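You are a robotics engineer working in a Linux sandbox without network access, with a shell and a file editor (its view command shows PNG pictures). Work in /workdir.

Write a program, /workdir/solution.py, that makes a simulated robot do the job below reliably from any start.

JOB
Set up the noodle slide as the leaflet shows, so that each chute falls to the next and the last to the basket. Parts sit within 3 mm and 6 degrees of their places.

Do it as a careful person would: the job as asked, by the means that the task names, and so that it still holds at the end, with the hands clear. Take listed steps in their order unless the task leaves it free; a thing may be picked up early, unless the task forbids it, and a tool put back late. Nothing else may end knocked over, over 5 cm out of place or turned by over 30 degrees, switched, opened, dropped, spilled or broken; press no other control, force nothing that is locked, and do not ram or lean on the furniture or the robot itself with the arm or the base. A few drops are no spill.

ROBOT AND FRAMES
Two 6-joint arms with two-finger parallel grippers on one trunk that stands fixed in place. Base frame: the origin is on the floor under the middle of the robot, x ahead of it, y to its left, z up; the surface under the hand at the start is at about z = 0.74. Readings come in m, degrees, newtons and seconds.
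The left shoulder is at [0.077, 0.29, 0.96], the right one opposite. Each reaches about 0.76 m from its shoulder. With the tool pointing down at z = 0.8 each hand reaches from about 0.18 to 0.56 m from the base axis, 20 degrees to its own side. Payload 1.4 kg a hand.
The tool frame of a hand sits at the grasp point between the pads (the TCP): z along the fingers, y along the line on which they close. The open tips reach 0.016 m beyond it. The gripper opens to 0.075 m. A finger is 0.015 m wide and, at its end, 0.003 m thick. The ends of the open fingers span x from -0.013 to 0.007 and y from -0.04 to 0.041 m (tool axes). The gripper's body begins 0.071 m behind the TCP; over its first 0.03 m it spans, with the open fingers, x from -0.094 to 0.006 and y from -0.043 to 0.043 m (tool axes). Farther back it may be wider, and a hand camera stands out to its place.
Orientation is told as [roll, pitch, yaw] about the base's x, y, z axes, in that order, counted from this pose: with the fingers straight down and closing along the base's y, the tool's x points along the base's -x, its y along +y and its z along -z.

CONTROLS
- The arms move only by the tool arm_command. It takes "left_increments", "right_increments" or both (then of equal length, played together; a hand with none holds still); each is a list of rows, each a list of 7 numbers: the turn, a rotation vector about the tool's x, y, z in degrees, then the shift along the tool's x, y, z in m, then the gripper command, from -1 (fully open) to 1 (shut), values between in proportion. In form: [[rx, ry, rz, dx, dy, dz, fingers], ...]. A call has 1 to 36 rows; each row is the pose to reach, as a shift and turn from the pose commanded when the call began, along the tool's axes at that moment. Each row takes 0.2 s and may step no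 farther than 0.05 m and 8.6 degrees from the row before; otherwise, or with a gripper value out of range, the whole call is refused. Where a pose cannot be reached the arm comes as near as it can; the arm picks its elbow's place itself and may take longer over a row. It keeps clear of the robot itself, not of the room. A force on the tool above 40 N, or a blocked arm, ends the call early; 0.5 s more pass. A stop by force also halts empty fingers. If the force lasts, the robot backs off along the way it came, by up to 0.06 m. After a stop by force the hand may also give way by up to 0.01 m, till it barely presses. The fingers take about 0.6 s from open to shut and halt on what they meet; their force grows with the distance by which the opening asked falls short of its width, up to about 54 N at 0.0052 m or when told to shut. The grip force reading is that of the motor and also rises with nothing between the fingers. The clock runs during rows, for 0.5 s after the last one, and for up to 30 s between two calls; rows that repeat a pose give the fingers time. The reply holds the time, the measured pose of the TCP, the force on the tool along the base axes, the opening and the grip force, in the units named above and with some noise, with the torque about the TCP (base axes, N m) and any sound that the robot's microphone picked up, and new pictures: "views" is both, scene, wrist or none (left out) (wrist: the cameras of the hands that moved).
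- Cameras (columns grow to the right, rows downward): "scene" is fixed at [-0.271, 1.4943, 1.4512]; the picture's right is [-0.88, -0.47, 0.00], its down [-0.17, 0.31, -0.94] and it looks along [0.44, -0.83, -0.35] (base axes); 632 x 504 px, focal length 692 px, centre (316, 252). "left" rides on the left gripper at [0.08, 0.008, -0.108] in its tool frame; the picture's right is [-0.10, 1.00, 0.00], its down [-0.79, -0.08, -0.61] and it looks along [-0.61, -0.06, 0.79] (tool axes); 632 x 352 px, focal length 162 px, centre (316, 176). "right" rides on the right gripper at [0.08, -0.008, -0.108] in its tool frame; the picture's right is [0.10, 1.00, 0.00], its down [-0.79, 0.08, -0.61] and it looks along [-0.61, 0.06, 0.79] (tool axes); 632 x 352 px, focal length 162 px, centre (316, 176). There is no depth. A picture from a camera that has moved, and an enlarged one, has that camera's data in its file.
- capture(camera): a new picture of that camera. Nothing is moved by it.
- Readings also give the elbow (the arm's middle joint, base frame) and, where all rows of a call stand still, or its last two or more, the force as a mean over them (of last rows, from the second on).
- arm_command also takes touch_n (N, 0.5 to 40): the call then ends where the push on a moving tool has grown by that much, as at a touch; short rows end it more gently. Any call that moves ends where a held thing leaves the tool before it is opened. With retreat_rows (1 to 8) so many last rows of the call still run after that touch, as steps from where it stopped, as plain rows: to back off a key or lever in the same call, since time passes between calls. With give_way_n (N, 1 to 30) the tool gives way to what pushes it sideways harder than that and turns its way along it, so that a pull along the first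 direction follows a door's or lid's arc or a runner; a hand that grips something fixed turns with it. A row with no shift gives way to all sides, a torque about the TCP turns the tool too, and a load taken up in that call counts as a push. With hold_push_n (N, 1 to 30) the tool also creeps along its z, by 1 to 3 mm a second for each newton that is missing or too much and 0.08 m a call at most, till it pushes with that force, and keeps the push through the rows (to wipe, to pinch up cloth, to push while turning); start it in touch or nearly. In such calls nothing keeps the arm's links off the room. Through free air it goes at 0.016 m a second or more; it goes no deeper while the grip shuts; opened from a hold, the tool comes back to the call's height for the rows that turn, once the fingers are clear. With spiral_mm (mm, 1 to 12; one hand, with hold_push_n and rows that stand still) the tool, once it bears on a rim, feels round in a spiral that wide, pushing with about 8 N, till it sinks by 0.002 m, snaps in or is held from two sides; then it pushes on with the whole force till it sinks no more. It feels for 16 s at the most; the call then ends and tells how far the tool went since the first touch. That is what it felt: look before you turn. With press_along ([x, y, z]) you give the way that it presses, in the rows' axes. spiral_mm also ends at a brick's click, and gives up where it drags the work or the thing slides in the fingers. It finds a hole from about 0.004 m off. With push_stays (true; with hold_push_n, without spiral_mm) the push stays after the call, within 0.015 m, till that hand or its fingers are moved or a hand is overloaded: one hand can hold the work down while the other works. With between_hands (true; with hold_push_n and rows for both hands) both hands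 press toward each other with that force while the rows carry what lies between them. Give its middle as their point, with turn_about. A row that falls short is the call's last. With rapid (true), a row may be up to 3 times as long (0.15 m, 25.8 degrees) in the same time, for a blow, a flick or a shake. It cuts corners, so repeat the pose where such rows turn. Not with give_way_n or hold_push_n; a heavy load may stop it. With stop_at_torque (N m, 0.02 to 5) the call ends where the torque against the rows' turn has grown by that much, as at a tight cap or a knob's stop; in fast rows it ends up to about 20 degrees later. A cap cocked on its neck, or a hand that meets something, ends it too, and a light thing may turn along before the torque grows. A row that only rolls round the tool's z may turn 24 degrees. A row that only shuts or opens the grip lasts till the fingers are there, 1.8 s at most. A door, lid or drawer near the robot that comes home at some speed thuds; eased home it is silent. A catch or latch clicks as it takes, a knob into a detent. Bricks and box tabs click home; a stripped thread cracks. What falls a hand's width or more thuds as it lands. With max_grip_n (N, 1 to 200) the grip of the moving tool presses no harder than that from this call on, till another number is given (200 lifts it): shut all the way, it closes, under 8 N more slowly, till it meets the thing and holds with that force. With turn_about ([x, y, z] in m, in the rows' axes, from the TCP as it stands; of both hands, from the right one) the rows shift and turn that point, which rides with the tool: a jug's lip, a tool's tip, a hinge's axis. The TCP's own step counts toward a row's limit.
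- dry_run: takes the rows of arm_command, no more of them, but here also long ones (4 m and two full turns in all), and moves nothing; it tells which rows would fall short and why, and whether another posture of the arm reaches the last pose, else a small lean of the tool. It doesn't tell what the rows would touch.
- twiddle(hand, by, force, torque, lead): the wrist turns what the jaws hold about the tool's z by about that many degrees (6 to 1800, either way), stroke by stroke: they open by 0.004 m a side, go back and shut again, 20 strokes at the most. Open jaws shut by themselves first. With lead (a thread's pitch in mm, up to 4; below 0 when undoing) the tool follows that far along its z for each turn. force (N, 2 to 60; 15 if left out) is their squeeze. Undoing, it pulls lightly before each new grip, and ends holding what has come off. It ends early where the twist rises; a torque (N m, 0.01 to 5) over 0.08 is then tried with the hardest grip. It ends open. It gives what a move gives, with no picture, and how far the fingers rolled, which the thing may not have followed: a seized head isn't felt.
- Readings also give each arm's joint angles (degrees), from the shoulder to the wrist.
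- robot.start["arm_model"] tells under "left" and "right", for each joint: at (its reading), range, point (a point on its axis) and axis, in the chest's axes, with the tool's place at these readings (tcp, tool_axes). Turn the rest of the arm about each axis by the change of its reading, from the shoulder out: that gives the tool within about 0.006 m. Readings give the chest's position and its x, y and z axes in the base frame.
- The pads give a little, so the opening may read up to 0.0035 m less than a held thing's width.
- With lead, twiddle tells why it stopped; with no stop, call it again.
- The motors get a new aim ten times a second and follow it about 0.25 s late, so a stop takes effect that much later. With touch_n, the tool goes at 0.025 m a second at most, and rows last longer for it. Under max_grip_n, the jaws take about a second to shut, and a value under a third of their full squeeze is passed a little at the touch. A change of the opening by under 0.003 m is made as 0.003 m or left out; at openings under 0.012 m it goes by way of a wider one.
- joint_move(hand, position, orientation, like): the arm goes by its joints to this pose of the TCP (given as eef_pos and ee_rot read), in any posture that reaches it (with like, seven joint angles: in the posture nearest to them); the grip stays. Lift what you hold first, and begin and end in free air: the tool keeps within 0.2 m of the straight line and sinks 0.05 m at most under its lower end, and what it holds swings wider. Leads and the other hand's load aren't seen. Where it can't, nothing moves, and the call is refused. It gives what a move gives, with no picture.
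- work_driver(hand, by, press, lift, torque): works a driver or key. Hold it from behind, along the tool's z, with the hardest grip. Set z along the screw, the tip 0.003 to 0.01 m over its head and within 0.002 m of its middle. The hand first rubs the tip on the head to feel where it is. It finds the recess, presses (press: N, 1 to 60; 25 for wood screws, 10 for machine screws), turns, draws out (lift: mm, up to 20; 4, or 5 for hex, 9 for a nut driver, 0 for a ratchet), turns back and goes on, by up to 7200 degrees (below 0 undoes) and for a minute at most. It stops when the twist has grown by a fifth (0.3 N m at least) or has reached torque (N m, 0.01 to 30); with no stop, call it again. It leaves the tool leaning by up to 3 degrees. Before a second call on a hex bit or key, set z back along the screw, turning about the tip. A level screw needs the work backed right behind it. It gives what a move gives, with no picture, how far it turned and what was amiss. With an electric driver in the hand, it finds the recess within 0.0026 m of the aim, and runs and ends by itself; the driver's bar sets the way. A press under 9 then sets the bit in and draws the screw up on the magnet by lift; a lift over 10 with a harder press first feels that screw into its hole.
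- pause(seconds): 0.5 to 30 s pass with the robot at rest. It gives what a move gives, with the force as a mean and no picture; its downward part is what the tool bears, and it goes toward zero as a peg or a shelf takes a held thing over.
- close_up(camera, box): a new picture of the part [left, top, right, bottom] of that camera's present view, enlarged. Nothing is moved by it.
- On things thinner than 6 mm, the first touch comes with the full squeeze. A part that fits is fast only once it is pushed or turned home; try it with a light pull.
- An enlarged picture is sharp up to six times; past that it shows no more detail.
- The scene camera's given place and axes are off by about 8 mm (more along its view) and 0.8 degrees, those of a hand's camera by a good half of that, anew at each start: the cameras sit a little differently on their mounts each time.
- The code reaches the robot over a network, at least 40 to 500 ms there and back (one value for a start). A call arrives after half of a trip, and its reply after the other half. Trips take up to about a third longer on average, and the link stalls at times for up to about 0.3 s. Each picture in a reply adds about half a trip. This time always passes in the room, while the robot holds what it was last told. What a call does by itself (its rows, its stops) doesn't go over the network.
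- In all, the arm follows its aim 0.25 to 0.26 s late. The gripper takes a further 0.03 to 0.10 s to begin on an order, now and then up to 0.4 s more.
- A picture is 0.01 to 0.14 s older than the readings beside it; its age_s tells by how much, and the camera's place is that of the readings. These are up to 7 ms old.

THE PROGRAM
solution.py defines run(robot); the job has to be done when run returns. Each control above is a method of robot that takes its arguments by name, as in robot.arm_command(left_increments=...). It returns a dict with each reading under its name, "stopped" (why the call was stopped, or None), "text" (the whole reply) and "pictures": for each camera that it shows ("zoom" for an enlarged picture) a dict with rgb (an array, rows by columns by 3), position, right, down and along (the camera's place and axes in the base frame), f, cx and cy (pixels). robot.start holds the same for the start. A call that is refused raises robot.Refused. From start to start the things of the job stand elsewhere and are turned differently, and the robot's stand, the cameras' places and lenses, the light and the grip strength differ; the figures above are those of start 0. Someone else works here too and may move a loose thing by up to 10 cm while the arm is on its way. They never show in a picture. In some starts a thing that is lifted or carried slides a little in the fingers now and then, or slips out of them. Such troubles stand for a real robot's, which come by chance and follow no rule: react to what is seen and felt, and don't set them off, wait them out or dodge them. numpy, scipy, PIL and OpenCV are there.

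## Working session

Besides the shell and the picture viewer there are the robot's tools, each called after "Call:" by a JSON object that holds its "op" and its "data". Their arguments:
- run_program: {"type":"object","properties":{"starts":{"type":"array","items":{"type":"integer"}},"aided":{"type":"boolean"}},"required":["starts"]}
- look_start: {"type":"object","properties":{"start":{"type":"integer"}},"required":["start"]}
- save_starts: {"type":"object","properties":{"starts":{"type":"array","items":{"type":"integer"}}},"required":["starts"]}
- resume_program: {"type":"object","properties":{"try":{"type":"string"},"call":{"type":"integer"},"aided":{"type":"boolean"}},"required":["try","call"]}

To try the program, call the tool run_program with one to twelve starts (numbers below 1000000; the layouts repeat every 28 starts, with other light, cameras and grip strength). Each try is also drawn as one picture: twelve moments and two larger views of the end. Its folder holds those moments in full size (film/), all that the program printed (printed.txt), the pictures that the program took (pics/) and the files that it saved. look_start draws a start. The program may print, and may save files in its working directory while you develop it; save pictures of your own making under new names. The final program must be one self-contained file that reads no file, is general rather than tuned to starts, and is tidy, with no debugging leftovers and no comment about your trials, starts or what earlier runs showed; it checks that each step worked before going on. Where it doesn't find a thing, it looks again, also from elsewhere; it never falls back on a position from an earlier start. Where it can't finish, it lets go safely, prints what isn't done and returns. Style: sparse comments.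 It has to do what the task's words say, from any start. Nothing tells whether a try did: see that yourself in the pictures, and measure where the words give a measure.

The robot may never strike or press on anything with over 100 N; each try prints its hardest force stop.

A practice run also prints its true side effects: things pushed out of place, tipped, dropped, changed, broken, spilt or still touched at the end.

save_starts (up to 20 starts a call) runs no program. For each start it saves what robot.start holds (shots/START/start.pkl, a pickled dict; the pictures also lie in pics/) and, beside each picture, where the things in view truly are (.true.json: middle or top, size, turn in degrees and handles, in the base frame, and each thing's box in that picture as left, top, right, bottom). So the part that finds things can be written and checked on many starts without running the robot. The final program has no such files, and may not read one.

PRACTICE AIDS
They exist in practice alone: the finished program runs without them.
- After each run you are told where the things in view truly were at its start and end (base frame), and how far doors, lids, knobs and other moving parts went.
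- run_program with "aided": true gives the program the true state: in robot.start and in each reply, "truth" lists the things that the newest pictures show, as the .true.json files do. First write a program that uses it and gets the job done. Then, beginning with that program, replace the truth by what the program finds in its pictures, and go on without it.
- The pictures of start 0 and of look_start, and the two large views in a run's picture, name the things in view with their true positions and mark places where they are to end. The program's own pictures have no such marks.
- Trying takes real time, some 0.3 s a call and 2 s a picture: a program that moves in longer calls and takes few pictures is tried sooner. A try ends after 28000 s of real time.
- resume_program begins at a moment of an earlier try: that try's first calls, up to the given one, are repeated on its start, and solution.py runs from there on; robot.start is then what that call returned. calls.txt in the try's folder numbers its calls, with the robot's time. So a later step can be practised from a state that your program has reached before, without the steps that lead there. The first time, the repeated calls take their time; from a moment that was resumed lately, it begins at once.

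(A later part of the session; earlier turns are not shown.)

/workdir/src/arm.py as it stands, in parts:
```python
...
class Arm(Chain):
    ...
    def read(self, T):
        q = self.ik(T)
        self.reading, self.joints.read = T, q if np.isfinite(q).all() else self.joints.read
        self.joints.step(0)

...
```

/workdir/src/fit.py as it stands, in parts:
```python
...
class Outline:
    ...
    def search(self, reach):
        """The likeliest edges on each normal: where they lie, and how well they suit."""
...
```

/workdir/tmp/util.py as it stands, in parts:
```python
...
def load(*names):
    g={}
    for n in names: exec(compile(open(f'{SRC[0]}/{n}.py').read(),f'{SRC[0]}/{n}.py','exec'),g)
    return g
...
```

```bash
cd /workdir; for s in 2 6 7 8 12; do echo == $s; N=40 W=160 ./lg 027:$s 0 9999 "rocked|let go|riser leans"; done
```

```text
== 2
842 rocked -6 [-17.1 0.1 -1.1 0.4 -5.9 0.4] [3.7 2.1 3.5]
844 rocked -1.5 [-3. 0.3 -0.8 0.2 -2.2 -0.3] [-0.9 0.7 -0.3]
848 rocked 0 [0.6 1. 0.1 -0. -0.4 -0.1] [-3.1 -1.4 -1.2]
852 let go 0.8 0.67 [10. -3.3 -0.2 0.6 5.8 1.7] ERR(-5 -0 1 y-0 t0/3)
856 rocked -6 [-17.4 0.9 -1.4 0.2 -6.2 0.5] [3.5 1.3 2.2]
857 rocked -1.5 [-4.5 -0.3 -0.7 0.1 -1.9 -0.3] [-3.7 -2. 0.1]
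861 rocked 0 [-0.7 -0.5 -1.1 -0.1 -0.2 -0.1] [0.4 0.3 -1.8]
865 let go 0.85 0.7 [10. -2.7 0. 0.8 6. 0.5] ERR(-5 1 1 y-0 t0/3)
871 rocked -6 [-18.1 0.9 -0.9 0.4 -6.3 0.4] [2.7 1.6 2.9]
873 rocked -1.5 [-2.7 0.2 -0.6 0.1 -2.4 -0.4] [-1.1 1.1 -0.2]
877 rocked 0 [-0.4 -1.1 -0.1 0. -0.3 -0.5] [-2.9 -1.8 -0.3]
881 let go 0.75 0.63 [9.9 -5. -0.2 3. 5.6 2.2] ERR(-5 1 1 y-0 t0/3)
885 rocked -6 [-16.4 1.4 -1.4 0.5 -6.7 0.6] [2.3 1.1 5.4]
886 rocked -1.5 [-4.9 -0.6 -1.3 0.2 -2.2 -0.2] [-4.9 -2. -0.4]
890 rocked 0 [0.1 0.3 -0.7 0. -0.6 -0.2] [4.1 2.4 2.5]
894 let go 0.75 0.62 [4.7 -2.3 0.1 -0.1 4.5 1.4] ERR(-2 -0 1 y1 t0/1)
897 rocked -6 [-16.1 1.1 -0.3 0.5 -6.7 0.6] [2. 0.7 4.5]
898 rocked -1.5 [-3.4 -0.6 -0. 0.3 -2.4 -0.3] [-4. -2.1 -0.4]
902 rocked 0 [1.7 0.6 -0.2 0.3 -1.5 -0.3] [2.1 2.4 4.2]
906 let go 0.76 0.65 [9.8 -0.9 0.1 0.6 5.9 0.6] ERR(-5 -0 1 y1 t0/3)
909 rocked -6 [-16.6 1. -0.2 0.5 -6.6 0.4] [2.4 1.4 4.6]
910 rocked -1.5 [-4.1 -0.1 -0.3 0.2 -2.3 -0.3] [-2.7 -1.4 -0.9]
913 rocked 0 [0.3 -0.2 -0.6 0.3 -0.4 -0.3] [-2.3 -1.9 -0.1]
917 let go 0.78 0.66 [9.6 -2.5 0.1 1.6 5.8 0.7] ERR(-5 1 1 y1 t0/3)
921 rocked -6 [-17.9 1.3 -0.3 0.4 -6.6 0.5] [2.4 1.4 3.9]
924 rocked -1.5 [-3.7 0.2 -0.5 0.3 -2.8 -0.2] [2.3 1.8 4.3]
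925 rocked 0 [0.2 -0. -0.7 0.6 -1. -0.4] [-3.9 -1.4 0.1]
929 let go 0.73 0.64 [9.8 -4.7 -0.2 1.7 5.5 2.7] ERR(-5 1 1 y-0 t0/3)
934 riser leans [0. -0. 0. -0.9 -2.9 0.5]
953 riser leans [0.3 -0.2 0.5 -0.7 -3.3 1.]
== 6
1062 rocked -6 [-16.7 -1.2 -1.1 -0.1 -6.5 0.1] [-6. 1.2 -1.8]
1065 rocked -1.5 [-4.7 -0. -1.5 -0.1 -2.2 0.5] [5.8 -0.7 4.5]
1069 rocked 0 [0.1 -0.9 0.7 -0.6 -0.7 0.7] [-7. 0.1 -2.3]
1073 let go 0.84 0.68 [9.4 -1.2 0.2 -0.7 5.6 -0.1] ERR(-0 -4 1 y0 t0/3)
1078 rocked -6 [-21.4 -1. 0.1 0. -5.4 -0.6] [-1.2 0.1 -0.3]
1081 rocked -1.5 [-3.7 -0.2 -0.9 -0.2 -2.2 0.5] [6.4 -1.1 3.7]
1085 rocked 0 [0. -0.5 -0.8 -0.4 -0.4 0.7] [-2.4 0.9 -1.1]
1089 let go 0.75 0.62 [3.3 -0.5 0.3 -1. 4.2 -0.5] ERR(1 -0 1 y0 t0/1)
1093 rocked -6 [-18.1 -0.3 -2.1 0.4 -6.2 -0.1] [5.7 -0.8 3.3]
1094 rocked -1.5 [-4.7 -1. 0.2 -0.3 -2.1 0.4] [-4. 0.4 -2.8]
1098 rocked 0 [-0.3 -0.7 0.1 -0.4 -0.5 0.4] [3. 0.3 1.4]
1102 let go 0.8 0.64 [1.1 -0.8 1.1 -1.5 3.7 -0.5] ERR(1 1 1 y0 t0/1)
1107 riser leans [0. 0. -0. -0.2 -0.4 0.4]
1126 riser leans [-0. 0.3 0.8 -0.4 -0.6 0.8]
== 7
992 rocked -6 [-18.2 0.5 0.5 0.3 -5.9 0.2] [1.7 0.8 3.2]
994 rocked -1.5 [-2.9 0.5 0.4 0.3 -2.2 -0.4] [0.7 0. 2.3]
998 rocked 0 [0.1 -0.1 0.2 0.3 -0.9 -0.2] [1.4 1. 4.8]
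1002 let go 0.89 0.74 [9.7 -0.7 -0.4 -0.4 6. 0.1] ERR(-5 -0 1 y0 t0/3)
1006 rocked -6 [-19.8 -0.3 -0.7 0. -5.7 0.5] [2.5 1.8 2.2]
1007 rocked -1.5 [-3.2 0.2 -0.1 0.5 -2.1 -0.5] [-1.2 0.1 -0.8]
1010 rocked 0 [0.5 0.1 -0. 0.1 -0.6 -0.3] [-1.5 -1.6 0.5]
1014 let go 0.88 0.74 [1.5 -2.4 -0.5 -0.7 3.4 1.] ERR(0 -0 1 y0 t0/0)
1019 riser leans [0. -0. -0. -0.3 -0.6 0.4]
1038 riser leans [0.2 -0.1 0.5 -0.2 -0.7 0.6]
== 8
891 rocked -6 [-20. -1.8 -1.9 -0.5 -5.9 0.1] [6.6 1.6 4.]
894 rocked -1.5 [-4.3 1.1 -1.2 0.2 -2.1 0.2] [1.7 0.5 0.7]
898 rocked 0 [-0.4 -1.2 -1.3 -0.1 -0.7 0.2] [5.9 1.8 2.9]
902 let go 0.81 0.67 [10. -0.7 -0.1 -0.1 5.9 -1.7] ERR(1 -5 1 y2 t0/3)
908 rocked -6 [-19.3 -1.4 -2.7 -0.3 -5.8 0.2] [6.8 1.6 2.2]
910 rocked -1.5 [-5.2 1.6 -1. 0.5 -1.9 -0.] [3.3 0.6 2.2]
914 rocked 0 [0.5 0.5 -1.8 0.5 -0.5 0.1] [-3.9 -0.2 -2.7]
918 let go 0.76 0.66 [1.8 -0.5 -0.3 -0.1 3.3 -1.9] ERR(1 -1 1 y2 t0/0)
923 riser leans [-0. 0. 0. -0. -0.3 0.3]
942 riser leans [0.3 0.2 0.7 -0.2 -0.7 0.9]
== 12
839 rocked -6 [-18.8 -1.4 0.3 -0.8 -5.3 0.2] [5. 1.7 2.6]
841 rocked -1.5 [-3.1 0.8 0.5 -0.2 -2.3 0.3] [-5. -1.7 -0.5]
845 rocked 0 [0.2 -2.2 0.5 -1.1 -0.4 0.3] [4.8 1.7 3.6]
849 let go 0.85 0.69 [0.1 0.5 0.2 1.5 3.1 -0.7] ERR(-1 -0 0 y0 t0/0)
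854 riser leans [-0. 0. -0. 0.2 0.2 -1.7]
873 riser leans [0.1 0.3 0.5 -0.4 -0.5 -2.3]
```

```bash
cd /workdir; N=30 W=260 ./lg 027:10 730 770 "find|SETB"; cd tmp; python3 show.py 027:10 704 >/dev/null 2>&1; ls ../runs/027_start10 | head; ls ../runs/027_start10/film | head -20
```

```text
734 find red tray 0.94(529 -300 740 y1 t0)* 0.42(530 -409 742 y1 t0)
734 find brown tray 0.97(504 373 739 y-2 t0)* 0.49(504 423 742 y-2 t1)
734 find leaflet 0.99(714 -12 744 y3 t2)*
734 find chute
734 find post
734 find cup
734 find basket
734 find pump
734 find spout 0.89(574 -302 757 y103 t90)* 0.69(548 -307 758 y97 t91) 0.69(575 -302 756 y103 t90)
734 find dish
734 find riser
734 SETBACK no spout within reach
764 find red tray 0.95(528 -300 740 y1 t0)*
764 find brown tray 0.97(503 373 739 y-2 t0)* 0.48(504 425 740 y-1 t1)
764 find leaflet 0.97(714 -12 744 y3 t2)*
764 find chute
764 find post
764 find cup
764 find basket
764 find pump
764 find spout 0.92(574 -302 757 y103 t89)* 0.71(548 -307 757 y98 t91) 0.54(565 -303 766 y64 t177)
764 find dish
764 find riser
764 SETBACK no spout within reach
calls.pkl
calls.txt
film
film.png
log.txt
pics
printed.txt
snaps.pkl
solution.py
00_0s.png
01_46s.png
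02_101s.png
03_190s.png
04_301s.png
05_429s.png
06_674s.png
07_934s.png
08_1149s.png
09_1348s.png
10_1660s.png
11_1912s.png
```

View /workdir/tmp/a.png

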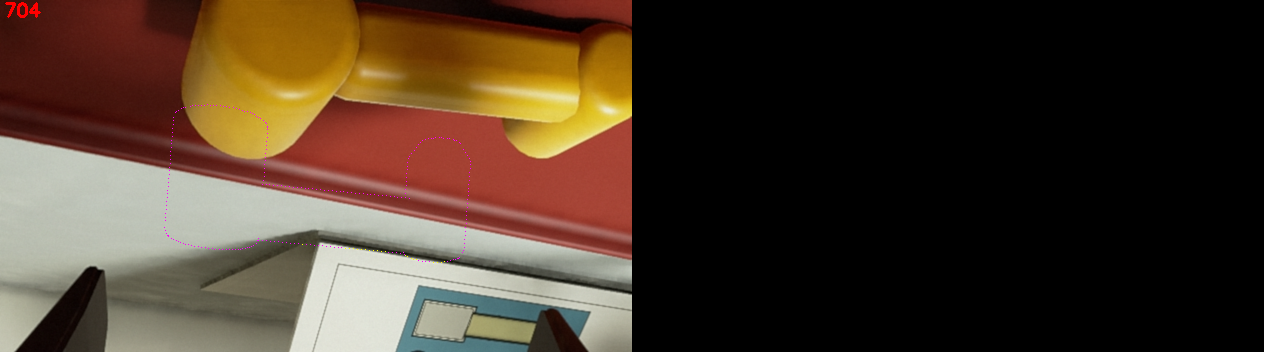

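```bash
cd /workdir; cat tmp/cov.py; ls runs | grep -E "^02[2-6]"; awk '/^def snap/{f=1} f' runs/026_start2/solution.py | tail -n +9 | head -80
```

```text
from pl import *
things,base,arms=world(13,np.random.default_rng(13))
kind={k.name:k for k in STOCK}[sys.argv[1]]
for ri in map(int,sys.argv[2].split(',')):
  print('rest',ri)
  for x,y in (0.3,0.2),(0.45,0.35),(0.6,0.35),(0.65,0.35),(0.69,0.35),(0.72,0.35):
    out=[]
    for yaw in range(-180,180,30):
        T=upright((x,y,0.74),rad(yaw))@kind.rests[ri]
        c=grasp_costs(arms[0],kind,T,FURNITURE); g=c.argmin()
        out.append('%2.0f/%-4.1f'%(c[g],1000*kind.widths[g]) if np.isfinite(c[g]) else '   -   ')
    print(x,y,*out)
022_start4
023_start4
024_start10
024_start11
024_start12
024_start2
024_start3
024_start6
024_start8
024_start9
025_start2
026_start2
```

```bash
cd /workdir; grep -h TRIAL runs/025_start2/log.txt | cut -c1-150 | head -40; echo; grep -h TRIAL runs/026_start2/log.txt | cut -c1-150 | head -50
```

```text
(no output)
```

```bash
cd /workdir; for r in 025 026; do echo == $r; grep -v "^\[[0-9 p]*s\]   " runs/${r}_start2/log.txt | cut -c1-170 | tail -n 34; done; diff runs/026_start2/solution.py runs/024_start2/solution.py | grep '^<' | tail -70 | cut -c1-200
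```

```text
== 025
begin right 0,0 t0[0.0 0.0 0.0] closing.N -0.26
4.5 [-1.5] -3 -6,-0 t4[-14.4 1.0 -2.1] -1,0 t1[-2.7 0.6 -1.1] | 2,1 t1[-2.8 0.6 -0.9] 2,1 t1[-2.8 0.6 -1.0]
      regrip 0.0207 0,0 t0[-0.5 0.4 0.8]
4.5 [-1] -3 -5,-0 t3[-14.1 0.6 -2.3] 0,0 t0[-1.8 -0.0 -1.4] | 2,1 t1[-0.7 -0.0 -1.4] 2,1 t1[-0.9 0.5 -0.7]
      regrip 0.0207 0,0 t0[0.0 0.8 -0.4]
4.5 [0] -3 -6,-0 t4[-14.5 1.3 -2.5] 1,1 t1[2.8 0.4 -0.9] | 2,1 t1[2.9 0.3 -0.9] 2,1 t1[3.8 0.2 -0.5]
      regrip 0.0207 0,0 t0[0.7 0.1 -0.3]
4.5 [-1] 0 -7,-0 t4[-15.4 0.4 -0.8] -1,1 t0[-1.6 1.0 2.4] | 0,1 t1[-1.5 1.3 2.3] 1,-0 t1[-0.9 1.5 2.4]
      regrip 0.0207 1,-0 t1[1.2 0.3 0.7]
5.5 [-1] 0 -8,0 t5[-19.5 0.9 -1.8] 0,1 t0[-0.5 1.1 1.8] | 0,0 t0[-0.4 0.9 2.0] 0,0 t0[-0.4 0.8 1.9]
      regrip 0.0207 1,1 t1[1.9 1.3 2.2]
5.5 [-1.5] -3 -7,1 t4[-16.4 1.6 -2.1] -1,1 t1[-3.0 0.4 -1.1] | 3,2 t2[-2.7 0.3 -0.7] 4,1 t3[-2.7 -0.1 -1.0]
      regrip 0.0207 1,-0 t1[1.5 -0.0 0.3]
6.5 [-1.5] -3 -7,1 t4[-19.2 1.8 -2.4] -1,1 t1[-2.9 1.0 -1.0] | 1,1 t1[-2.7 0.9 -1.2] 1,-0 t1[-1.9 0.6 -1.2]
      regrip 0.0207 1,-0 t1[0.9 -0.1 0.5]
4.5 [-2] -3 -6,-0 t3[-13.9 0.0 -1.5] -2,1 t1[-4.4 1.8 0.2] | 2,2 t2[-4.2 1.9 0.1] 2,2 t2[-4.1 2.2 0.3]
      regrip 0.0207 1,-0 t1[0.5 -0.9 -0.3]
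5.5 [-2, -1] -3 -6,1 t4[-16.8 1.1 -3.4] -1,1 t1[-4.5 0.7 -1.2] 0,1 t1[-0.7 0.5 0.2] | 2,1 t1[-0.4 0.6 0.2] 2,1 t2[-0.2 0.7 0.7]
      regrip 0.0207 0,0 t0[0.2 -0.1 1.4]
4.5 [-1] -6 -4,2 t2[-10.0 3.5 -2.3] 1,1 t1[0.7 1.6 -1.9] | 2,1 t1[-0.6 0.7 -2.9] 2,1 t2[-1.0 0.8 -3.6]
      regrip 0.0207 1,1 t1[1.0 0.4 0.4]
5.5 [-1] -6 -6,1 t4[-16.6 1.7 -4.7] 0,1 t1[-1.0 1.0 -3.9] | 2,1 t1[-0.8 0.9 -3.9] 2,1 t1[-0.7 1.6 -3.5]
      regrip 0.0207 0,0 t0[0.1 -0.1 0.0]
0 [0] -3 1,-0 t1[1.6 -0.4 -1.3] 1,-0 t1[1.5 -0.4 -1.2] | 1,-0 t1[0.3 -0.6 -1.9] 1,-0 t1[0.1 -0.5 -1.8]
      regrip 0.0207 1,1 t1[1.6 1.0 0.9]
5.5 [-1] 3 -8,-1 t5[-20.2 -0.3 1.3] 0,0 t0[-1.3 0.4 5.5] | 2,1 t1[-1.4 0.9 5.4] 2,1 t2[-0.7 0.9 5.6]
      regrip 0.0207 1,-0 t1[-0.4 0.2 -1.6]
== 026
begin right 0,0 t0[0.0 0.0 0.0]
6 0 0 0 -9,-1 t6[-22.0 0.4 -0.4] 0,0 t0[-0.1 0.1 0.2] | 1,-0 t1[0.5 1.3 1.7]   regrip 0.0207 5,0 t3[1 0,0 t0[0
6 0 3 0 -9,-1 t5[-21.7 0.0 0.0] 0,0 t0[0.8 -0.0 -0.2] | 5,0 t3[1.0 -0.6 -0.2]   regrip 0.0207 5,0 t3[1 0,0 t0[-
6 0.3 3 0 -9,-1 t5[-21.5 0.1 -1.5] 1,-0 t1[2.6 -0.4 0.0] | 5,0 t3[2.6 -0.4 -0.1]   regrip 0.0207 5,0 t3[1 0,0 t0[0
6 0.3 0 0 -10,-1 t6[-21.4 0.7 -0.5] 0,0 t0[1.3 -0.3 -0.4] | 2,-0 t1[1.0 0.6 -0.1]   regrip 0.0207 5,0 t3[1 0,0 t0[-
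6 -0.3 3 0 -8,0 t5[-20.3 -0.4 -0.5] 0,0 t0[-0.5 -0.2 -0.4] | 1,-0 t1[-0.5 -0.4 -0.1]   regrip 0.0207 5,0 t3[1 0,0 t0[-
7 0 3 0 -11,-0 t6[-25.2 -0.5 -1.0] 1,-0 t0[1.2 -0.6 0.1] | 5,0 t3[0.8 -0.1 0.4]   regrip 0.0207 5,0 t3[1 0,0 t0[-
7 0 0 0 -11,-0 t6[-25.6 0.2 -0.8] 0,0 t0[0.0 0.2 -0.6] | 2,-0 t1[0.2 0.1 -0.8]   regrip 0.0207 5,0 t3[1 1,-0 t0[
6 0 3 -1 -9,0 t5[-21.1 -0.1 -1.9] 1,-0 t1[1.6 0.1 -1.2] | 2,-0 t1[2.1 -0.1 -1.1]   regrip 0.0207 5,0 t3[1 0,0 t0[-
6 0 3 1 -9,-1 t6[-21.7 0.3 0.9] 0,0 t0[1.5 -0.4 0.6] | 1,-0 t0[0.4 -0.7 0.7]   regrip 0.0207 4,0 t2[1 -1,0 t1[
6 0 0 1 -10,-1 t6[-21.8 -0.4 -0.1] 0,0 t0[0.4 0.5 0.8] | 5,0 t3[1.0 1.3 1.7]   regrip 0.0207 4,0 t3[9 0,0 t0[-
6 0 0 0 -8,-1 t5[-20.6 -0.1 -0.6] 0,0 t0[-0.5 -0.0 -1.3] | 5,0 t3[1.3 0.1 1.1]   regrip 0.0207 5,0 t3[1 0,0 t0[-
6 0 3 0 -8,-1 t5[-21.3 0.1 -1.1] 1,-0 t1[1.3 -0.1 0.6] | 1,-0 t0[1.1 0.9 0.7]   regrip 0.0207 4,0 t3[1 -1,0 t0[
6 0.3 3 0 -9,-1 t5[-20.6 0.5 -0.7] 0,0 t0[1.8 0.6 0.5] | 0,0 t0[2.4 0.6 1.5]   regrip 0.0207 5,1 t3[1 0,0 t0[-
6 0.3 0 0 -8,0 t5[-20.8 0.4 -1.4] 1,-0 t1[0.9 0.4 -0.9] | 5,0 t3[0.5 1.0 -0.3]   regrip 0.0207 5,0 t3[1 0,0 t0[-
6 -0.3 3 0 -9,-1 t5[-21.4 -0.3 -1.1] 0,0 t0[0.1 -0.5 -1.3] | 1,-0 t1[0.4 -1.1 -1.0]   regrip 0.0207 4,0 t3[1 0,0 t0[-
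7 0 3 0 -11,-0 t6[-24.9 0.6 -1.7] 0,0 t0[1.3 0.0 -0.6] | 1,-0 t1[0.7 0.3 -0.5]   regrip 0.0207 5,1 t3[1 0,0 t0[-
7 0 0 0 -10,-1 t6[-24.5 -0.2 -1.8] 1,-0 t0[-0.0 -0.2 -0.2] | 2,1 t1[1.0 0.4 1.8]   regrip 0.0207 5,0 t3[1 0,0 t0[-
6 0 3 -1 -9,0 t5[-21.0 0.3 -2.0] 1,-0 t1[1.9 -0.6 -1.4] | 1,-0 t1[1.9 -0.8 -1.0]   regrip 0.0207 5,1 t3[1 0,0 t0[0
6 0 3 1 -10,0 t5[-21.7 0.6 -0.1] 0,0 t0[0.5 -0.4 -0.1] | 0,0 t0[0.6 -0.3 -0.3]   regrip 0.0207 5,1 t3[1 0,0 t0[-
6 0 0 1 -9,0 t5[-21.3 0.4 0.0] 0,0 t0[0.3 0.3 1.3] | 1,-0 t0[0.5 0.9 1.4]   regrip 0.0207 5,0 t3[1 0,0 t0[1
<     log=open('log.txt','w'); S={'open':0.0}
<     def P(R=np.eye(3),p=(0,0,0)): T=np.eye(4); T[:3,:3]=R; T[:3,3]=p; return T
<     def things(T): return [t for v in (T.values() if isinstance(T,dict) else [T]) for t in (v['things'] if isinstance(v,dict) else v)]
<     r0=robot.capture(camera='scene'); g={t['name']:t for t in things(r0['truth'])}; yaw=np.radians(g['noodle slide base']['yaw']); N=-np.array([np.cos(yaw),np.sin(yaw),0]); A=np.cross([0,0,1],N)
<     r=robot.pause(seconds=0.5); side='right' if r['right_width']<0.03 else 'left'
<     H=P(Rotation.from_euler('xyz',r[side+'_ee_rot'],degrees=True).as_matrix()@np.diag([-1,1,-1.]),r[side+'_eef_pos']); S['T']=H
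<     def lean():
<         g={t['name']:t for t in things(S['r']['truth'])}; d=1000*(np.array(g['riser pipe']['centre'])-g['water pump']['centre']); h=1000*(np.array(S['r'][side+'_eef_pos'])-H[:3,3])
<         S['l']=d@N,d@A
<         return '%.0f,%.0f t%d[%.1f %.1f %.1f]'%(d@N,d@A,g['riser pipe']['tilt'],h@N,h@A,h[2])
<     def to(T,n=5,rest=3):
<         D=np.linalg.inv(S['T'])@T; d=np.r_[np.degrees(Rotation.from_matrix(D[:3,:3]).as_rotvec()),D[:3,3]]; S['T']=T
<         S['r']=robot.arm_command(**{side+'_increments':[[*(d*min(1,(k+1)/n)).tolist(),1-2*S['open']/0.075] for k in range(n+rest)]})
<     def tilted(a,b=0,dz=0,nose=0):
<         c=H[:3,3]-(0,0,0.205); R=Rotation.from_rotvec(np.radians(a*A-b*N)).as_matrix(); c2=H[:3,3]-(0,0,0.02); R2=Rotation.from_rotvec(np.radians(nose*A)).as_matrix()
<         return P(R,c-R@c+(0,0,dz/1000))@P(R2,c2-R2@c2)@H
<     def say(*a): print(*a,file=log,flush=True)
<     def servo(T,n,tol=0.0007,gain=0.6):
<         for _ in range(n):
<             h=np.array(S['r'][side+'_eef_pos'])-T[:3,3]
<             if np.linalg.norm(h)<tol: break
<             to(P(p=-gain*h)@S['T'],2,2)
<     def toward(T,n=8):
<         b=S['T'][:3,3]-S['g'][:3,3]; S['g']=T; to(P(p=b*0.5)@T,n)
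<     to(H,1); S['g']=H; say('begin',side,lean())
<     for back,end,nose,dz in [(6,0,0,0),(6,0,3,0),(6,0.3,3,0),(6,0.3,0,0),(6,-0.3,3,0),(7,0,3,0),(7,0,0,0),(6,0,3,-1),(6,0,3,1),(6,0,0,1)]*2:
<         toward(tilted(-back,0,dz+0.5)); servo(tilted(-back,0,dz+0.5),1); out=[lean()]
<         toward(tilted(-1.5,0,dz,nose)); servo(S['g'],1)
<         toward(tilted(end-0.5,0,dz,nose),4); servo(S['g'],1)
<         toward(tilted(end,0,dz,nose),3); servo(S['g'],4); out.append(lean())
<         S['open']=0.04; to(S['T'],1); robot.pause(seconds=5); to(S['T'],1); out.append('| '+lean())
<         l=S['l']; toward(tilted(l[0]*0.56,l[1]*0.56,0,3.7)); servo(S['g'],3)
<         S['open']=0; to(S['T'],1,5); w=S['r'][side+'_width']; toward(tilted(2.5,0,0,3.7)); a=lean(); toward(tilted(0,0,0,0)); servo(S['g'],2)
<         say(back,end,nose,dz,*out,'  regrip',w,a[:8],lean()[:8])
```

```bash
cd /workdir/tmp; timeout 500 python3 cov.py spout 0,1,3
```

```text
rest 0
0.3 0.2  0/22.0  0/22.0  0/22.0  0/22.0  0/22.0  0/22.0  0/22.0  0/22.0  0/22.0  0/22.0  0/22.0  0/22.0
0.45 0.35  0/22.0  0/22.0  0/22.0  0/22.0  0/22.0  0/22.0  0/22.0  0/22.0  0/22.0  0/22.0  0/22.0  0/22.0
0.6 0.35  0/22.0  0/22.0  0/22.0  0/22.0  0/22.0  0/22.0  0/22.0  0/22.0  0/22.0  0/22.0  0/22.0  0/22.0
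0.65 0.35  0/22.0  0/22.0  0/22.0  1/70.0  0/22.0  0/22.0  0/22.0  0/22.0  0/22.0  1/22.0  0/22.0  0/22.0
0.69 0.35  0/22.0  0/22.0  1/22.0  2/70.0  1/22.0  0/22.0  0/22.0  0/22.0  0/22.0  2/70.0  2/70.0  0/22.0
0.72 0.35  1/22.0  1/22.0  3/70.0  2/70.0  1/22.0  0/22.0  0/22.0  0/22.0  1/22.0  2/70.0  2/70.0  1/22.0
rest 1
0.3 0.2  3/70.0  5/70.0  5/70.0  5/70.0  5/70.0  3/70.0  3/70.0  3/70.0  3/70.0  3/70.0  3/70.0  3/70.0
0.45 0.35  3/70.0  4/70.0  5/70.0  5/70.0  5/70.0  5/70.0  3/70.0  3/70.0  3/70.0  3/70.0  3/70.0  3/70.0
0.6 0.35    -     5/70.0    -       -       -       -       -     9/70.0    -       -       -       -   
0.65 0.35    -       -       -       -       -       -       -       -       -       -       -       -   
0.69 0.35    -       -       -       -       -       -       -       -       -       -       -       -   
0.72 0.35    -       -       -       -       -       -       -       -       -       -       -       -   
rest 3
0.3 0.2    -       -       -       -       -       -       -       -       -       -       -       -   
0.45 0.35    -       -       -       -       -       -       -       -       -       -       -       -   
0.6 0.35    -       -       -       -       -       -       -       -       -       -       -       -   
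0.65 0.35    -       -       -       -       -       -       -       -       -       -       -       -   
0.69 0.35    -       -       -       -       -       -       -       -       -       -       -       -   
0.72 0.35    -       -       -       -       -       -       -       -       -       -       -       -   
```

```bash
cd /workdir; grep -H "NOTE" runs/0{18,19,20,21,24,27}_start*/log.txt | grep -v "NOTE None \[\]" | sed 's/runs\///; s/\/log.txt//' | cut -c1-210 | awk '{k=$1 $6 $7 $8; if(!(k in s)){s[k]=1; print}}' | head -50
```

```text
019_start5:[305 p112 379s]   NOTE stopped in row 11 (left hand): the force on the tool passed its limit at 40 N (the readings are from after the stop); the commanded pose is now the measured one ['stops so far:
019_start5:[306 p112 382s]   NOTE None ['stops so far: 1, the hardest at 40 N']
019_start5:[310 p115 386s]   NOTE None ['stops so far: 1, the hardest at 40 N']
019_start5:[311 p115 387s]   NOTE None ['stops so far: 1, the hardest at 40 N']
019_start5:[314 p117 391s]   NOTE None ['stops so far: 1, the hardest at 40 N']
019_start5:[315 p117 393s]   NOTE None ['stops so far: 1, the hardest at 40 N']
019_start5:[316 p117 394s]   NOTE None ['stops so far: 1, the hardest at 40 N']
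019_start5:[317 p117 396s]   NOTE None ['stops so far: 1, the hardest at 40 N']
019_start5:[318 p117 396s]   NOTE None ['stops so far: 1, the hardest at 40 N']
019_start5:[319 p117 397s]   NOTE None ['stops so far: 1, the hardest at 40 N']
019_start5:[320 p117 398s]   NOTE None ['stops so far: 1, the hardest at 40 N']
019_start5:[321 p117 398s]   NOTE None ['stops so far: 1, the hardest at 40 N']
019_start5:[324 p119 400s]   NOTE None ['stops so far: 1, the hardest at 40 N']
019_start5:[325 p119 401s]   NOTE None ['stops so far: 1, the hardest at 40 N']
019_start5:[328 p121 408s]   NOTE None ['stops so far: 1, the hardest at 40 N']
019_start5:[329 p121 409s]   NOTE None ['stops so far: 1, the hardest at 40 N']
019_start5:[331 p122 410s]   NOTE None ['stops so far: 1, the hardest at 40 N']
019_start5:[332 p122 411s]   NOTE None ['stops so far: 1, the hardest at 40 N']
019_start5:[334 p123 413s]   NOTE None ['stops so far: 1, the hardest at 40 N']
019_start5:[336 p124 414s]   NOTE None ['stops so far: 1, the hardest at 40 N']
019_start5:[338 p125 416s]   NOTE None ['stops so far: 1, the hardest at 40 N']
019_start5:[340 p126 417s]   NOTE None ['stops so far: 1, the hardest at 40 N']
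019_start5:[342 p127 418s]   NOTE None ['stops so far: 1, the hardest at 40 N']
019_start5:[344 p128 420s]   NOTE None ['stops so far: 1, the hardest at 40 N']
019_start5:[346 p129 421s]   NOTE None ['stops so far: 1, the hardest at 40 N']
019_start5:[347 p129 423s]   NOTE None ['stops so far: 1, the hardest at 40 N']
019_start5:[349 p130 424s]   NOTE None ['stops so far: 1, the hardest at 40 N']
019_start5:[351 p131 425s]   NOTE None ['stops so far: 1, the hardest at 40 N']
019_start5:[353 p132 427s]   NOTE None ['stops so far: 1, the hardest at 40 N']
019_start5:[355 p133 428s]   NOTE None ['stops so far: 1, the hardest at 40 N']
019_start5:[357 p134 429s]   NOTE None ['stops so far: 1, the hardest at 40 N']
019_start5:[359 p135 431s]   NOTE None ['stops so far: 1, the hardest at 40 N']
019_start5:[361 p136 471s]   NOTE None ['stops so far: 1, the hardest at 40 N']
019_start5:[363 p137 477s]   NOTE None ['stops so far: 1, the hardest at 40 N']
019_start5:[365 p138 479s]   NOTE None ['stops so far: 1, the hardest at 40 N']
019_start5:[366 p138 480s]   NOTE None ['stops so far: 1, the hardest at 40 N']
019_start5:[367 p138 480s]   NOTE None ['stops so far: 1, the hardest at 40 N']
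019_start5:[369 p139 482s]   NOTE None ['stops so far: 1, the hardest at 40 N']
019_start5:[370 p139 485s]   NOTE None ['stops so far: 1, the hardest at 40 N']
019_start5:[374 p142 489s]   NOTE None ['stops so far: 1, the hardest at 40 N']
019_start5:[375 p142 490s]   NOTE None ['stops so far: 1, the hardest at 40 N']
019_start5:[376 p142 492s]   NOTE None ['stops so far: 1, the hardest at 40 N']
019_start5:[379 p144 495s]   NOTE None ['stops so far: 1, the hardest at 40 N']
019_start5:[380 p144 497s]   NOTE None ['stops so far: 1, the hardest at 40 N']
019_start5:[381 p144 498s]   NOTE None ['stops so far: 1, the hardest at 40 N']
019_start5:[382 p144 498s]   NOTE None ['stops so far: 1, the hardest at 40 N']
019_start5:[383 p144 499s]   NOTE None ['stops so far: 1, the hardest at 40 N']
019_start5:[384 p144 500s]   NOTE None ['stops so far: 1, the hardest at 40 N']
019_start5:[385 p144 501s]   NOTE None ['stops so far: 1, the hardest at 40 N']
019_start5:[386 p144 501s]   NOTE None ['stops so far: 1, the hardest at 40 N']
```

```bash
cd /workdir; cat tmp/pl.py; cat runs/027_start10/printed.txt | cut -c1-300 | head -30
```

```text
from util import *
G=load('kin','shape','colour','fit','parts','arm','seek','plan'); globals().update(G); G['say']=print
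import time
NAMES={'post piece':POST,'dipping cup':CUP,'spring onion dish':DISH,'water pump':PUMP,'noodle basket':BASKET,'bamboo chute':CHUTE,'riser pipe':RISER,'noodle slide base':BASE}
class R: pass
def world(s,rng):
    tr={}
    for c in ['scene','left','right']:
        for t in json.load(open(f'/workdir/shots/{s}/pics/000_{c}.true.json'))['things']: tr[(t['name'],tuple(t['centre']))]=t
    things=[]
    for t in tr.values():
        k=NAMES.get(t['name'])
        if not k: continue
        rest=k.rests[1] if k is CHUTE and t['centre'][2]<0.76 else k.rests[0]
        T=upright((0,0,0),rad(t['yaw']))@rest; T=moved(T,np.array(t['centre'])-apply(T,k.shape.middle))
        if k is BASE: T[2,3]=0.74
        things.append(Part(k,T))
    base=[t for t in things if t.kind is BASE][0]
    ri=[t for t in things if t.kind is RISER]
    if ri:
        ri=ri[0]; tray=Part(FIXTURES[0],upright((*apply(ri.T,(-0.064,-0.076,0))[:2],0.74),yaw_of(ri.T)+np.pi/2)); things.append(tray)
        while True:
            sp=Part(SPOUT,upright(apply(tray.T,(rng.uniform(0,0.1),rng.uniform(-0.08,0.1),0.005)),rng.uniform(0,7)))
            if clearance(apply(sp.T,SPOUT.skin)[None]+0.012*EZ,0,[b for t in things for b in t.solids()])[0]>0.008: break
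        things.append(sp)
    far=apply(base.T,CORNERS*(0.15,0.118,0))[:,0].max()
    things.append(Part(FIXTURES[2],upright((far+0.04,base.T[1,3]-0.04,0.74))))
    r=R(); r.start=pickle.load(open(f'/workdir/shots/{s}/start.pkl','rb')); B=Belief()
    return things,base,[Arm(r,sd,B) for sd in ('left','right')]
def lean_of(T): return deg(np.arccos(-T[2,2]))
if __name__=='__main__':
  for s in map(int,sys.argv[1:]):
    things,base,arms=world(s,np.random.default_rng(s)); out=[]; t0=time.time()
    for slot in leaflet_steps():
        parts=[p for p in things if p.kind is slot.kind and not getattr(p,'done',0)]; txt=slot.kind.name[:2]+':'
        if not parts: out.append(txt+'-'); continue
        for hop in range(4):
            cost,step=plan(arms,things,parts,base.T@slot.home)
            if step is None: txt+='FAIL'; part=parts[0]; break
            part,arm,g,stop=step; txt+='%s%.0f[w%.0f]/%.0f'%(arm.side[0].upper(),cost,1000*part.kind.widths[g],lean_of((base.T@slot.home if stop is None else stop)@part.kind.grasps[g]))
            if stop is None: break
            part.T=stop; txt+='>'; parts=[part]
        part.T=base.T@slot.home; part.done=True; out.append(txt)
    print(s,'%.0fs'%(time.time()-t0),*out,flush=True)
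Not in place: spout
```

```bash
cd /workdir; grep -H "NOTE stop\|NOTE [a-mo-z]" runs/0{18,19,20,21,24,27}_start*/log.txt | sed 's/runs\///; s/\/log.txt//' | cut -c1-170 | head -14; for r in 020 021 024; do ./sm $r | cut -c1-330; done
```

```text
019_start5:[305 p112 379s]   NOTE stopped in row 11 (left hand): the force on the tool passed its limit at 40 N (the readings are from after the stop); the commanded pose
020_start5:[67 p30 121s]   NOTE stopped in row 6 (right hand): the held thing left the tool; the commanded pose is now the measured one ['stopped in row 6 (right hand): t
== 0 [532 p177 741s] 520 LAG [-5.6 -5.7 -5.2 -5.4  8.3 -5.6];520 arm fell short;521 LAG [-7.4 -5.4 -4.4 -5.   7.8 -5.1];521 arm fell short;522 LAG [-7.3 -5.3 -4.4 -5.   7.8 -5.1];522 arm fell short;523 LAG [-7.3 -5.3 -4.4 -5.   7.8 -5.1];523 arm fell short;524 LAG [-7.1 -5.3 -4.4 -5.   7.7 -5.2];524 arm fell short;525 LAG [-7.1 
== 1 [651 p200 894s] 638 LAG [ 2.7  1.3 27.9 -0.4  0.2 -0.4];638 arm fell short;639 LAG [ 0.2  0.2 59.4  0.2  0.  -0. ];639 arm fell short;640 LAG [ 354.6  448.5 -151.   -21.6   15.1   -9.1;640 arm fell short;641 LAG [ 354.5  448.6 -151.1  -21.7   15.1   -9. ;641 arm fell short;642 LAG [ 354.2  448.8 -151.3  -21.7   15.1   -9. ;
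== 13 [719 p269 1345s] 504 no chute within reach;534 no chute within reach;564 no chute within reach;594 no chute within reach;624 no chute within reach;654 no chute within reach;684 no chute within reach;714 no chute within reach;
== 4 [649 p199 942s] 612 place is out of reach;639 place of the chute is not where it was;647 LAG [-23.9  -5.1  -6.7   1.4  -3.8   1. ];647 arm fell short;647 nowhere to put the chute;647 nowhere to put the chute;647 nowhere to put the chute;647 nowhere to put the chute;647 nowhere to put the chute;
== 5 [170 p69 436s] 67 stopped in row 6 (right hand): the held thing l;101 pump is not seen clearly;105 pump is not seen clearly;109 pump is not seen clearly;113 pump is not seen clearly;117 pump is not seen clearly;121 pump is not seen clearly;165 basket is not seen clearly;
== 7 [851 p252 1114s] 435 chute is not in the fingers;438 chute is not where it was;552 chute does not go in;620 chute does not go in;669 chute does not go in;744 chute does not go in;792 chute does not go in;846 no chute within reach;
== 0 [713 p227 1205s] 514 no clear way;514 no clear way;514 no clear way;
== 1 [696 p241 1043s] 108 dish has been moved;
== 10 [877 p321 1435s] 597 spout is not seen clearly;631 spout is not seen clearly;684 spout is not seen clearly;718 spout is not seen clearly;770 spout is not seen clearly;804 spout is not seen clearly;838 spout is not seen clearly;872 spout is not seen clearly;
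== 13 [709 p253 1318s] 547 spout has been moved;636 place of the spout is not where it was;661 spout is not seated;
== 4 [713 p226 1146s] 
== 5 [867 p320 1330s] 546 spout is not seen clearly;580 spout is not seen clearly;614 spout is not seen clearly;666 spout is not seen clearly;700 spout is not seen clearly;819 spout is not seated;
== 6 [1046 p330 1502s] 678 riser does not go in;719 riser is not seated;802 spout is not seated;903 spout is not seated;951 place of the spout is not where it was;977 spout is not seated;1007 no spout within reach;1041 spout is not seen clearly;
== 7 [878 p286 1237s] 127 pump is not seated;206 pump is not seated;830 spout is not seated;
== 10 [846 p301 1186s] 393 post is not to be seen in the fingers;426 post is not to be seen in the fingers;454 post is not to be seen in the fingers;496 post is not to be seen in the fingers;516 post is not to be seen in the fingers;535 post is not to be seen in the fingers;
== 11 [897 p317 1277s] 162 cup is not seen clearly;805 spout does not go in;849 GONE spout 0.77 65;
== 12 [1456 p465 2091s] 789 riser does not go in;873 riser does not go in;966 riser does not go in;1053 riser does not go in;1150 riser does not go in;1235 riser does not go in;1334 riser does not go in;1440 riser does not go in;
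== 2 [1006 p374 1483s] 671 spout is not seated;718 place of the spout is not where it was;730 place of the spout is not where it was;810 spout is not seated;855 place of the spout is not where it was;867 place of the spout is not where it was;945 spout is not seated;990 place of the spout is not where it was;
== 3 [687 p253 961s] 
== 6 [1385 p396 2023s] 618 chute does not go in;782 place is out of reach;1113 chute does not go in;1260 spout is not seated;1290 no spout within reach;1320 no spout within reach;1350 no spout within reach;1380 no spout within reach;
== 8 [858 p277 1377s] 206 pump does not go in;
== 9 [733 p268 1103s] 151 cup is not seen clearly;
```

```bash
cd /workdir; N=14 W=200 ./lg 020:5 55 70;  N=10 W=200 ./lg 020:5 97 102 "find pump|inspect|close|PICK"; N=14 W=200 ./lg 024:10 383 394; N=12 W=200 ./lg 019:5 296 305
```

```text
55 go right 1 0.02 (350 -435 1173 y-25 t105)
57 stock pump 0.09 567
57 stock basket 0.07 742
57 stock cup 0.26 570
57 stock cup 0.26 602
57 stock dish 0.1 307
57 stock post 0.08 444
57 stock post 0.12 460
57 stock post 0.11 518
57 find red tray 0.83(519 -297 739 y2 t0)* 0.50(518 -265 739 y2 t0) 0.42(521 -328 738 y2 t1) 0.41(522 -382 738 y2 t0)
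57 find brown tray 0.76(497 383 740 y2 t1)*
57 find leaflet 0.99(694 11 745 y14 t2)* 0.79(709 -50 746 y14 t2) 0.73(683 56 745 y14 t0) 0.77(706 -35 744 y14 t5)
57 find chute 0.88(425 316 746 y-88 t1)* 0.84(500 319 746 y-88 t0)* 0.94(577 394 744 y93 t0)*
57 find post 0.96(439 -229 746 y2 t0)* 0.92(494 -234 746 y15 t0)* 0.93(441 -289 746 y3 t0)* 0.92(505 -287 746 y3 t0)* 0.95(437 -169 746 y5 t0)* 0.89(527 -176 746 y9 t0)*
97 find pump 0.41(368 -572 740 y81 t1) 0.70(643 -136 747 y94 t4)*
99 inspect 0.62 168 [2.1 1.2 1.3 0.9 -0.3 -1.3] (642 -134 749 y93 t5) ERR(-2 2 1 y-0 t5/23)
99 PICK 0 pump right 0.56 (641 -134 749 y93 t5) lean 39.62 40.0 False
101 close 0.43 199 [0.1 0.7 0.6 -0.1 0.4 -0.2] (641 -134 750 y92 t5) ERR(-3 2 2 y-1 t5/23)
383 rehearse 16.5 [-0.1 -0.2 15.6 -0.3 0.1 -0.2] True [-4.2 -5.3 -0.1]
384 creep 13.5 [0.8 0.4 15.2 -0.1 -0.1 -0.3] [-1.6 -1.4 1.6]
385 creep 10.5 [0.8 0.5 12.3 -0.1 -0.1 -0.3] [-1.1 -1.1 0.5]
386 step 7.5 [0.4 0.5 9.3 -0.1 -0. -0.3] [-1.9 -1.8 1.3]
387 step 4.5 [0.7 0.5 7.1 -0.1 -0. -0.3] [0.4 -0.4 1.7]
388 step 1.5 [0.7 0.6 1.6 -0.2 0. -0.3] [-6.2 -6.8 0.5]
389 step -1.5 [1.3 1.2 1.3 0. -0.1 -0.3] [-0.4 0.8 3.9]
390 step -4.5 [2.3 0.4 0.7 -0.2 -0.6 -0.8] [-2.1 -0.3 5.7]
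391 step -7.5 [2.5 0.6 0.5 -0.1 -0.7 -0.8] [-4.2 -2.3 7.6]
393 in hand [0. -0.05 -0.05] 27 0.0 [0. -0. 0. -0. -0. -0.]
393 SETBACK the post is not to be seen in the fingers
394 put post slot 0.67
394 go right 1 0.02 (555 131 883 y15 t128)
296 reach [-0.1 0.6 -1.2 -0.4 0.2 -0.2] [-0.2 1.1 0.8 -0.2 0.1 0.2]
297 width 43.9 45.0
298 gripped 0.42 [-0.8 -1.1 0.8 -3.3 -1.3 -0.6] [0.3 0.2 0.4 0.4 0.4 1.6]
299 put dish slot 3.06
299 go left 2 0.02 (490 78 814 y81 t177)
303 in hand 0.88 1.86 [-1.7 0.4 -0.4 4. 6.7 -0.2]
303 measured 0.90/465 0.97/744 [-1.5 0.6 -1. 4.9 6.4 -0.1] [0.1 0.1 0.1 0.2 0.2 1.2] ERR(0 -0 0 y7 t8/8)
304 rehearse 17.5 [14.7 -11.4 15.3 -2.5 -3.9 0.1] False [-6.5 4. -0.8]
305 SETBACK stopped in row 11 (left hand): the force on the tool passed its limit at 40 N (the readings are from after the stop); the commanded pose is now the measured one
305 put dish slot 0.8
305 go left 1 0.02 (493 83 815 y94 t174)
```

```bash
cd /workdir/tmp; cat > rk.py <<'E'
import pickle,sys,re,numpy as np
from scipy.spatial.transform import Rotation as Ro
for rs in sys.argv[1:]:
    run,s=rs.split(':'); d=f'/workdir/runs/{run}_start{s}/'
    f=open(d+'calls.pkl','rb'); C=[]
    while True:
        try: C.append(pickle.load(f))
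        except EOFError: break
    L=open(d+'log.txt').read().split('\n'); ev=[(int(re.match(r'\[(\d+)',l)[1]),l) for l in L if 'rocked' in l or 'let go' in l]
    def things(T): return [t for v in (T.values() if isinstance(T,dict) else [T]) for t in (v['things'] if isinstance(v,dict) else v)]
    b=[t for c in C for t in things(c[2].get('truth') or []) if t['name']=='noodle slide base'][-1]; y=np.radians(b['yaw']); N=-np.array([np.cos(y),np.sin(y),0]); A=np.cross([0,0,1],N)
    for k in range(0,len(ev)-3,4):
        n0,n2,n3=ev[k][0],ev[k+2][0],ev[k+3][0]
        side='left' if 'left_increments' in C[n2][1] else 'right'
        m=np.array([float(x) for x in re.search(r'\] +rocked 0 \[([^\]]*)\]',ev[k+2][1])[1].split()])
        p0=np.array(C[n2][2][side+'_eef_pos']); R=Ro.from_euler('xyz',C[n2][2][side+'_ee_rot'],degrees=True).as_matrix()@np.diag([-1,1,-1.])
        out=[]
        for n in range(n0,n2+2):
            p=1000*(np.array(C[n][2][side+'_eef_pos'])-p0); out.append('%.1f/%.1f/%.1f'%(p@N+m[0],p@A+m[1],p[2]+m[2]))
        print(rs,'close.N %.1f z.N %.1f'%(R[:,1]@N,R[:,2]@N),*out[:-1],'|',out[-1],'=>',re.search(r'\[([^\]]*)\] ERR',ev[k+3][1])[1].split()[:2])
E
python3 rk.py 027:2 027:6 027:7 027:8 027:12; N=14 W=200 ../lg 027:8 672 690 | cut -c1-150
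```

```text
027:2 close.N -0.3 z.N 0.5 -18.7/-0.6/-2.0 -2.9/0.2/-1.5 -3.5/0.1/-1.1 -0.5/-0.7/-1.4 -0.8/-0.8/-0.7 -0.2/-0.3/-1.2 0.6/1.0/0.1 | 1.1/0.6/0.2 => ['10.', '-3.3']
027:2 close.N -0.3 z.N 0.5 -19.3/0.4/-2.3 -5.0/-0.5/-0.9 1.4/-0.3/-1.0 1.4/-0.5/-1.0 0.3/-0.2/-1.1 -0.7/-0.5/-1.1 | -1.3/-0.6/-0.1 => ['10.', '-2.7']
027:2 close.N -0.2 z.N 0.5 -20.0/0.2/-1.8 -2.8/0.3/-1.1 -3.4/0.0/-0.9 1.1/-0.1/-1.0 0.3/-0.6/-1.1 -0.6/-0.7/-0.1 -0.4/-1.1/-0.1 | -0.1/-1.0/-0.0 => ['9.9', '-5.']
027:2 close.N -0.3 z.N 0.5 -18.3/0.8/-2.4 -5.4/-0.7/-1.6 1.7/-0.3/-1.3 1.2/0.1/-1.1 0.9/0.1/-1.0 0.1/0.3/-0.7 | -0.2/-0.6/-0.6 => ['4.7', '-2.3']
027:2 close.N -0.3 z.N 0.5 -17.8/0.6/-1.2 -3.7/-0.7/-0.2 2.4/0.9/-0.0 2.4/0.4/-0.1 2.1/1.0/-0.1 1.7/0.6/-0.2 | -2.0/-0.1/-2.8 => ['9.8', '-0.9']
027:2 close.N -0.3 z.N 0.5 -18.5/0.5/-1.2 -4.6/-0.1/-0.6 1.0/-1.1/-0.3 0.5/-0.7/-0.4 0.3/-0.2/-0.6 | 0.1/0.1/-1.0 => ['9.6', '-2.5']
027:2 close.N -0.2 z.N 0.5 -19.7/0.9/-1.2 -1.0/0.1/-0.7 -1.9/0.9/-0.5 -4.2/0.2/-0.7 0.2/0.0/-0.7 | -0.9/-0.9/-1.5 => ['9.8', '-4.7']
027:6 close.N 0.3 z.N 0.7 -19.8/-1.0/-2.8 -5.2/-1.3/2.6 -5.2/-1.2/2.1 -5.5/-0.2/-1.9 0.7/-1.3/2.9 0.3/-0.4/1.0 1.2/0.7/-1.5 0.1/-0.9/0.7 | 0.2/-0.9/1.2 => ['9.4', '-1.2']
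027:6 close.N 0.3 z.N 0.7 -24.1/-1.0/-1.1 -4.9/-1.4/1.8 -4.9/-1.4/1.6 -4.6/-0.3/-1.3 1.3/-2.0/2.3 0.5/-0.5/-1.0 0.9/-0.3/-0.8 0.0/-0.5/-0.8 | 0.5/-0.5/0.3 => ['3.3', '-0.5']
027:6 close.N 0.3 z.N 0.7 -21.1/-0.6/-3.5 -5.6/-1.0/-0.1 1.1/-1.5/2.4 1.0/-0.6/0.5 0.7/-0.7/0.3 -0.3/-0.7/0.1 | 0.1/1.0/-2.2 => ['1.1', '-0.8']
027:7 close.N 0.1 z.N 0.5 -19.9/0.2/0.1 -2.7/-0.3/0.3 -3.3/0.4/0.3 1.6/-0.6/0.4 1.1/-0.1/0.4 0.5/0.7/0.4 0.1/-0.1/0.2 | 0.5/-0.2/0.4 => ['9.7', '-0.7']
027:7 close.N 0.1 z.N 0.5 -21.3/-0.5/-1.2 -3.7/0.0/-0.2 1.1/-0.8/0.3 1.2/-0.8/0.4 0.5/0.1/0.0 | 0.5/0.1/-0.3 => ['1.5', '-2.4']
027:8 close.N 0.5 z.N 0.7 -22.4/-2.6/-2.5 -3.8/0.6/1.4 -3.9/0.8/1.1 -5.1/0.8/-1.3 0.3/-0.4/-1.3 0.4/-1.4/1.9 -0.4/-1.3/-1.3 -0.4/-1.2/-1.3 | -0.1/0.7/-4.0 => ['10.', '-0.7']
027:8 close.N 0.5 z.N 0.7 -21.4/-2.1/-3.4 -4.3/-0.3/3.0 -5.8/1.4/-1.1 1.1/-1.3/1.7 0.3/0.6/-2.2 0.3/0.7/-2.3 0.5/0.5/-1.8 | -0.1/-0.0/-1.2 => ['1.8', '-0.5']
027:12 close.N 1.0 z.N 0.0 -20.7/-1.6/2.0 -3.4/0.8/1.8 -3.9/0.6/1.3 0.2/-0.5/2.0 0.4/-2.3/0.2 0.7/-1.8/0.3 0.2/-2.2/0.5 | -0.2/0.4/-4.3 => ['0.1', '0.5']
675 in hand [0.56 0.72 0.74] 3 0.93 SLID [0.8 0.2 1.2 5. -0. -3.7]
675 measured 0.91/1045 0.96/298 0.99/111 0.89/18 0.94/585 [0.2 0.2 0.1 0.2 0.1 0.8] ERR(0 0 -0 y1 t6/6)
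676 rehearse 22.0 [-3.7 2.4 18.3 0.5 0.7 0.6] False [3.6 -0.8 1.]
677 rehearse 16.5 [-0.7 1.3 18.5 0.3 0. 0.2] False [-6.5 0.9 -1.7]
678 rehearse 16.5 [-0.5 1.2 16.3 0.3 -0. 0.2] False [-7.5 0.8 -1.3]
679 rehearse 16.5 [-0.2 -0.2 18.2 -0.1 0.1 -0.1] True [1.1 -1. 0.9]
682 in hand [0.8 0.75 0.75] 3 0.94 [0. -0. 0. -0. 0. 0.]
682 measured 0.90/1081 0.98/260 0.97/32 0.00/1 0.93/113 [0.1 0.2 0.1 0.2 0.1 0.5] ERR(0 0 -0 y1 t0/0)
683 rehearse 16.5 [2. 2.7 16.6 -0.4 -0.3 -0.1] False [1. -0.9 1.1]
684 rehearse 16.5 [-0.1 -0.4 18.3 -0.5 -0.5 -0.5] True [-7.6 1.8 -1.1]
685 creep 13.5 [0.8 0.4 14.6 -0.5 -0.4 -0.3] [0.8 -0.8 0.7]
686 step 10.5 [5.4 -1.6 14.8 -0.7 -1.4 -0.5] [-6.2 1.1 -2.4]
687 in hand [0.8 0.75 0.74] 3 0.92 [0. -0. 0.1 0.1 0. -0.1]
687 pressed [4.2 -1.9 14.4 -0.6 -1.1 -0.4] 14.47
```

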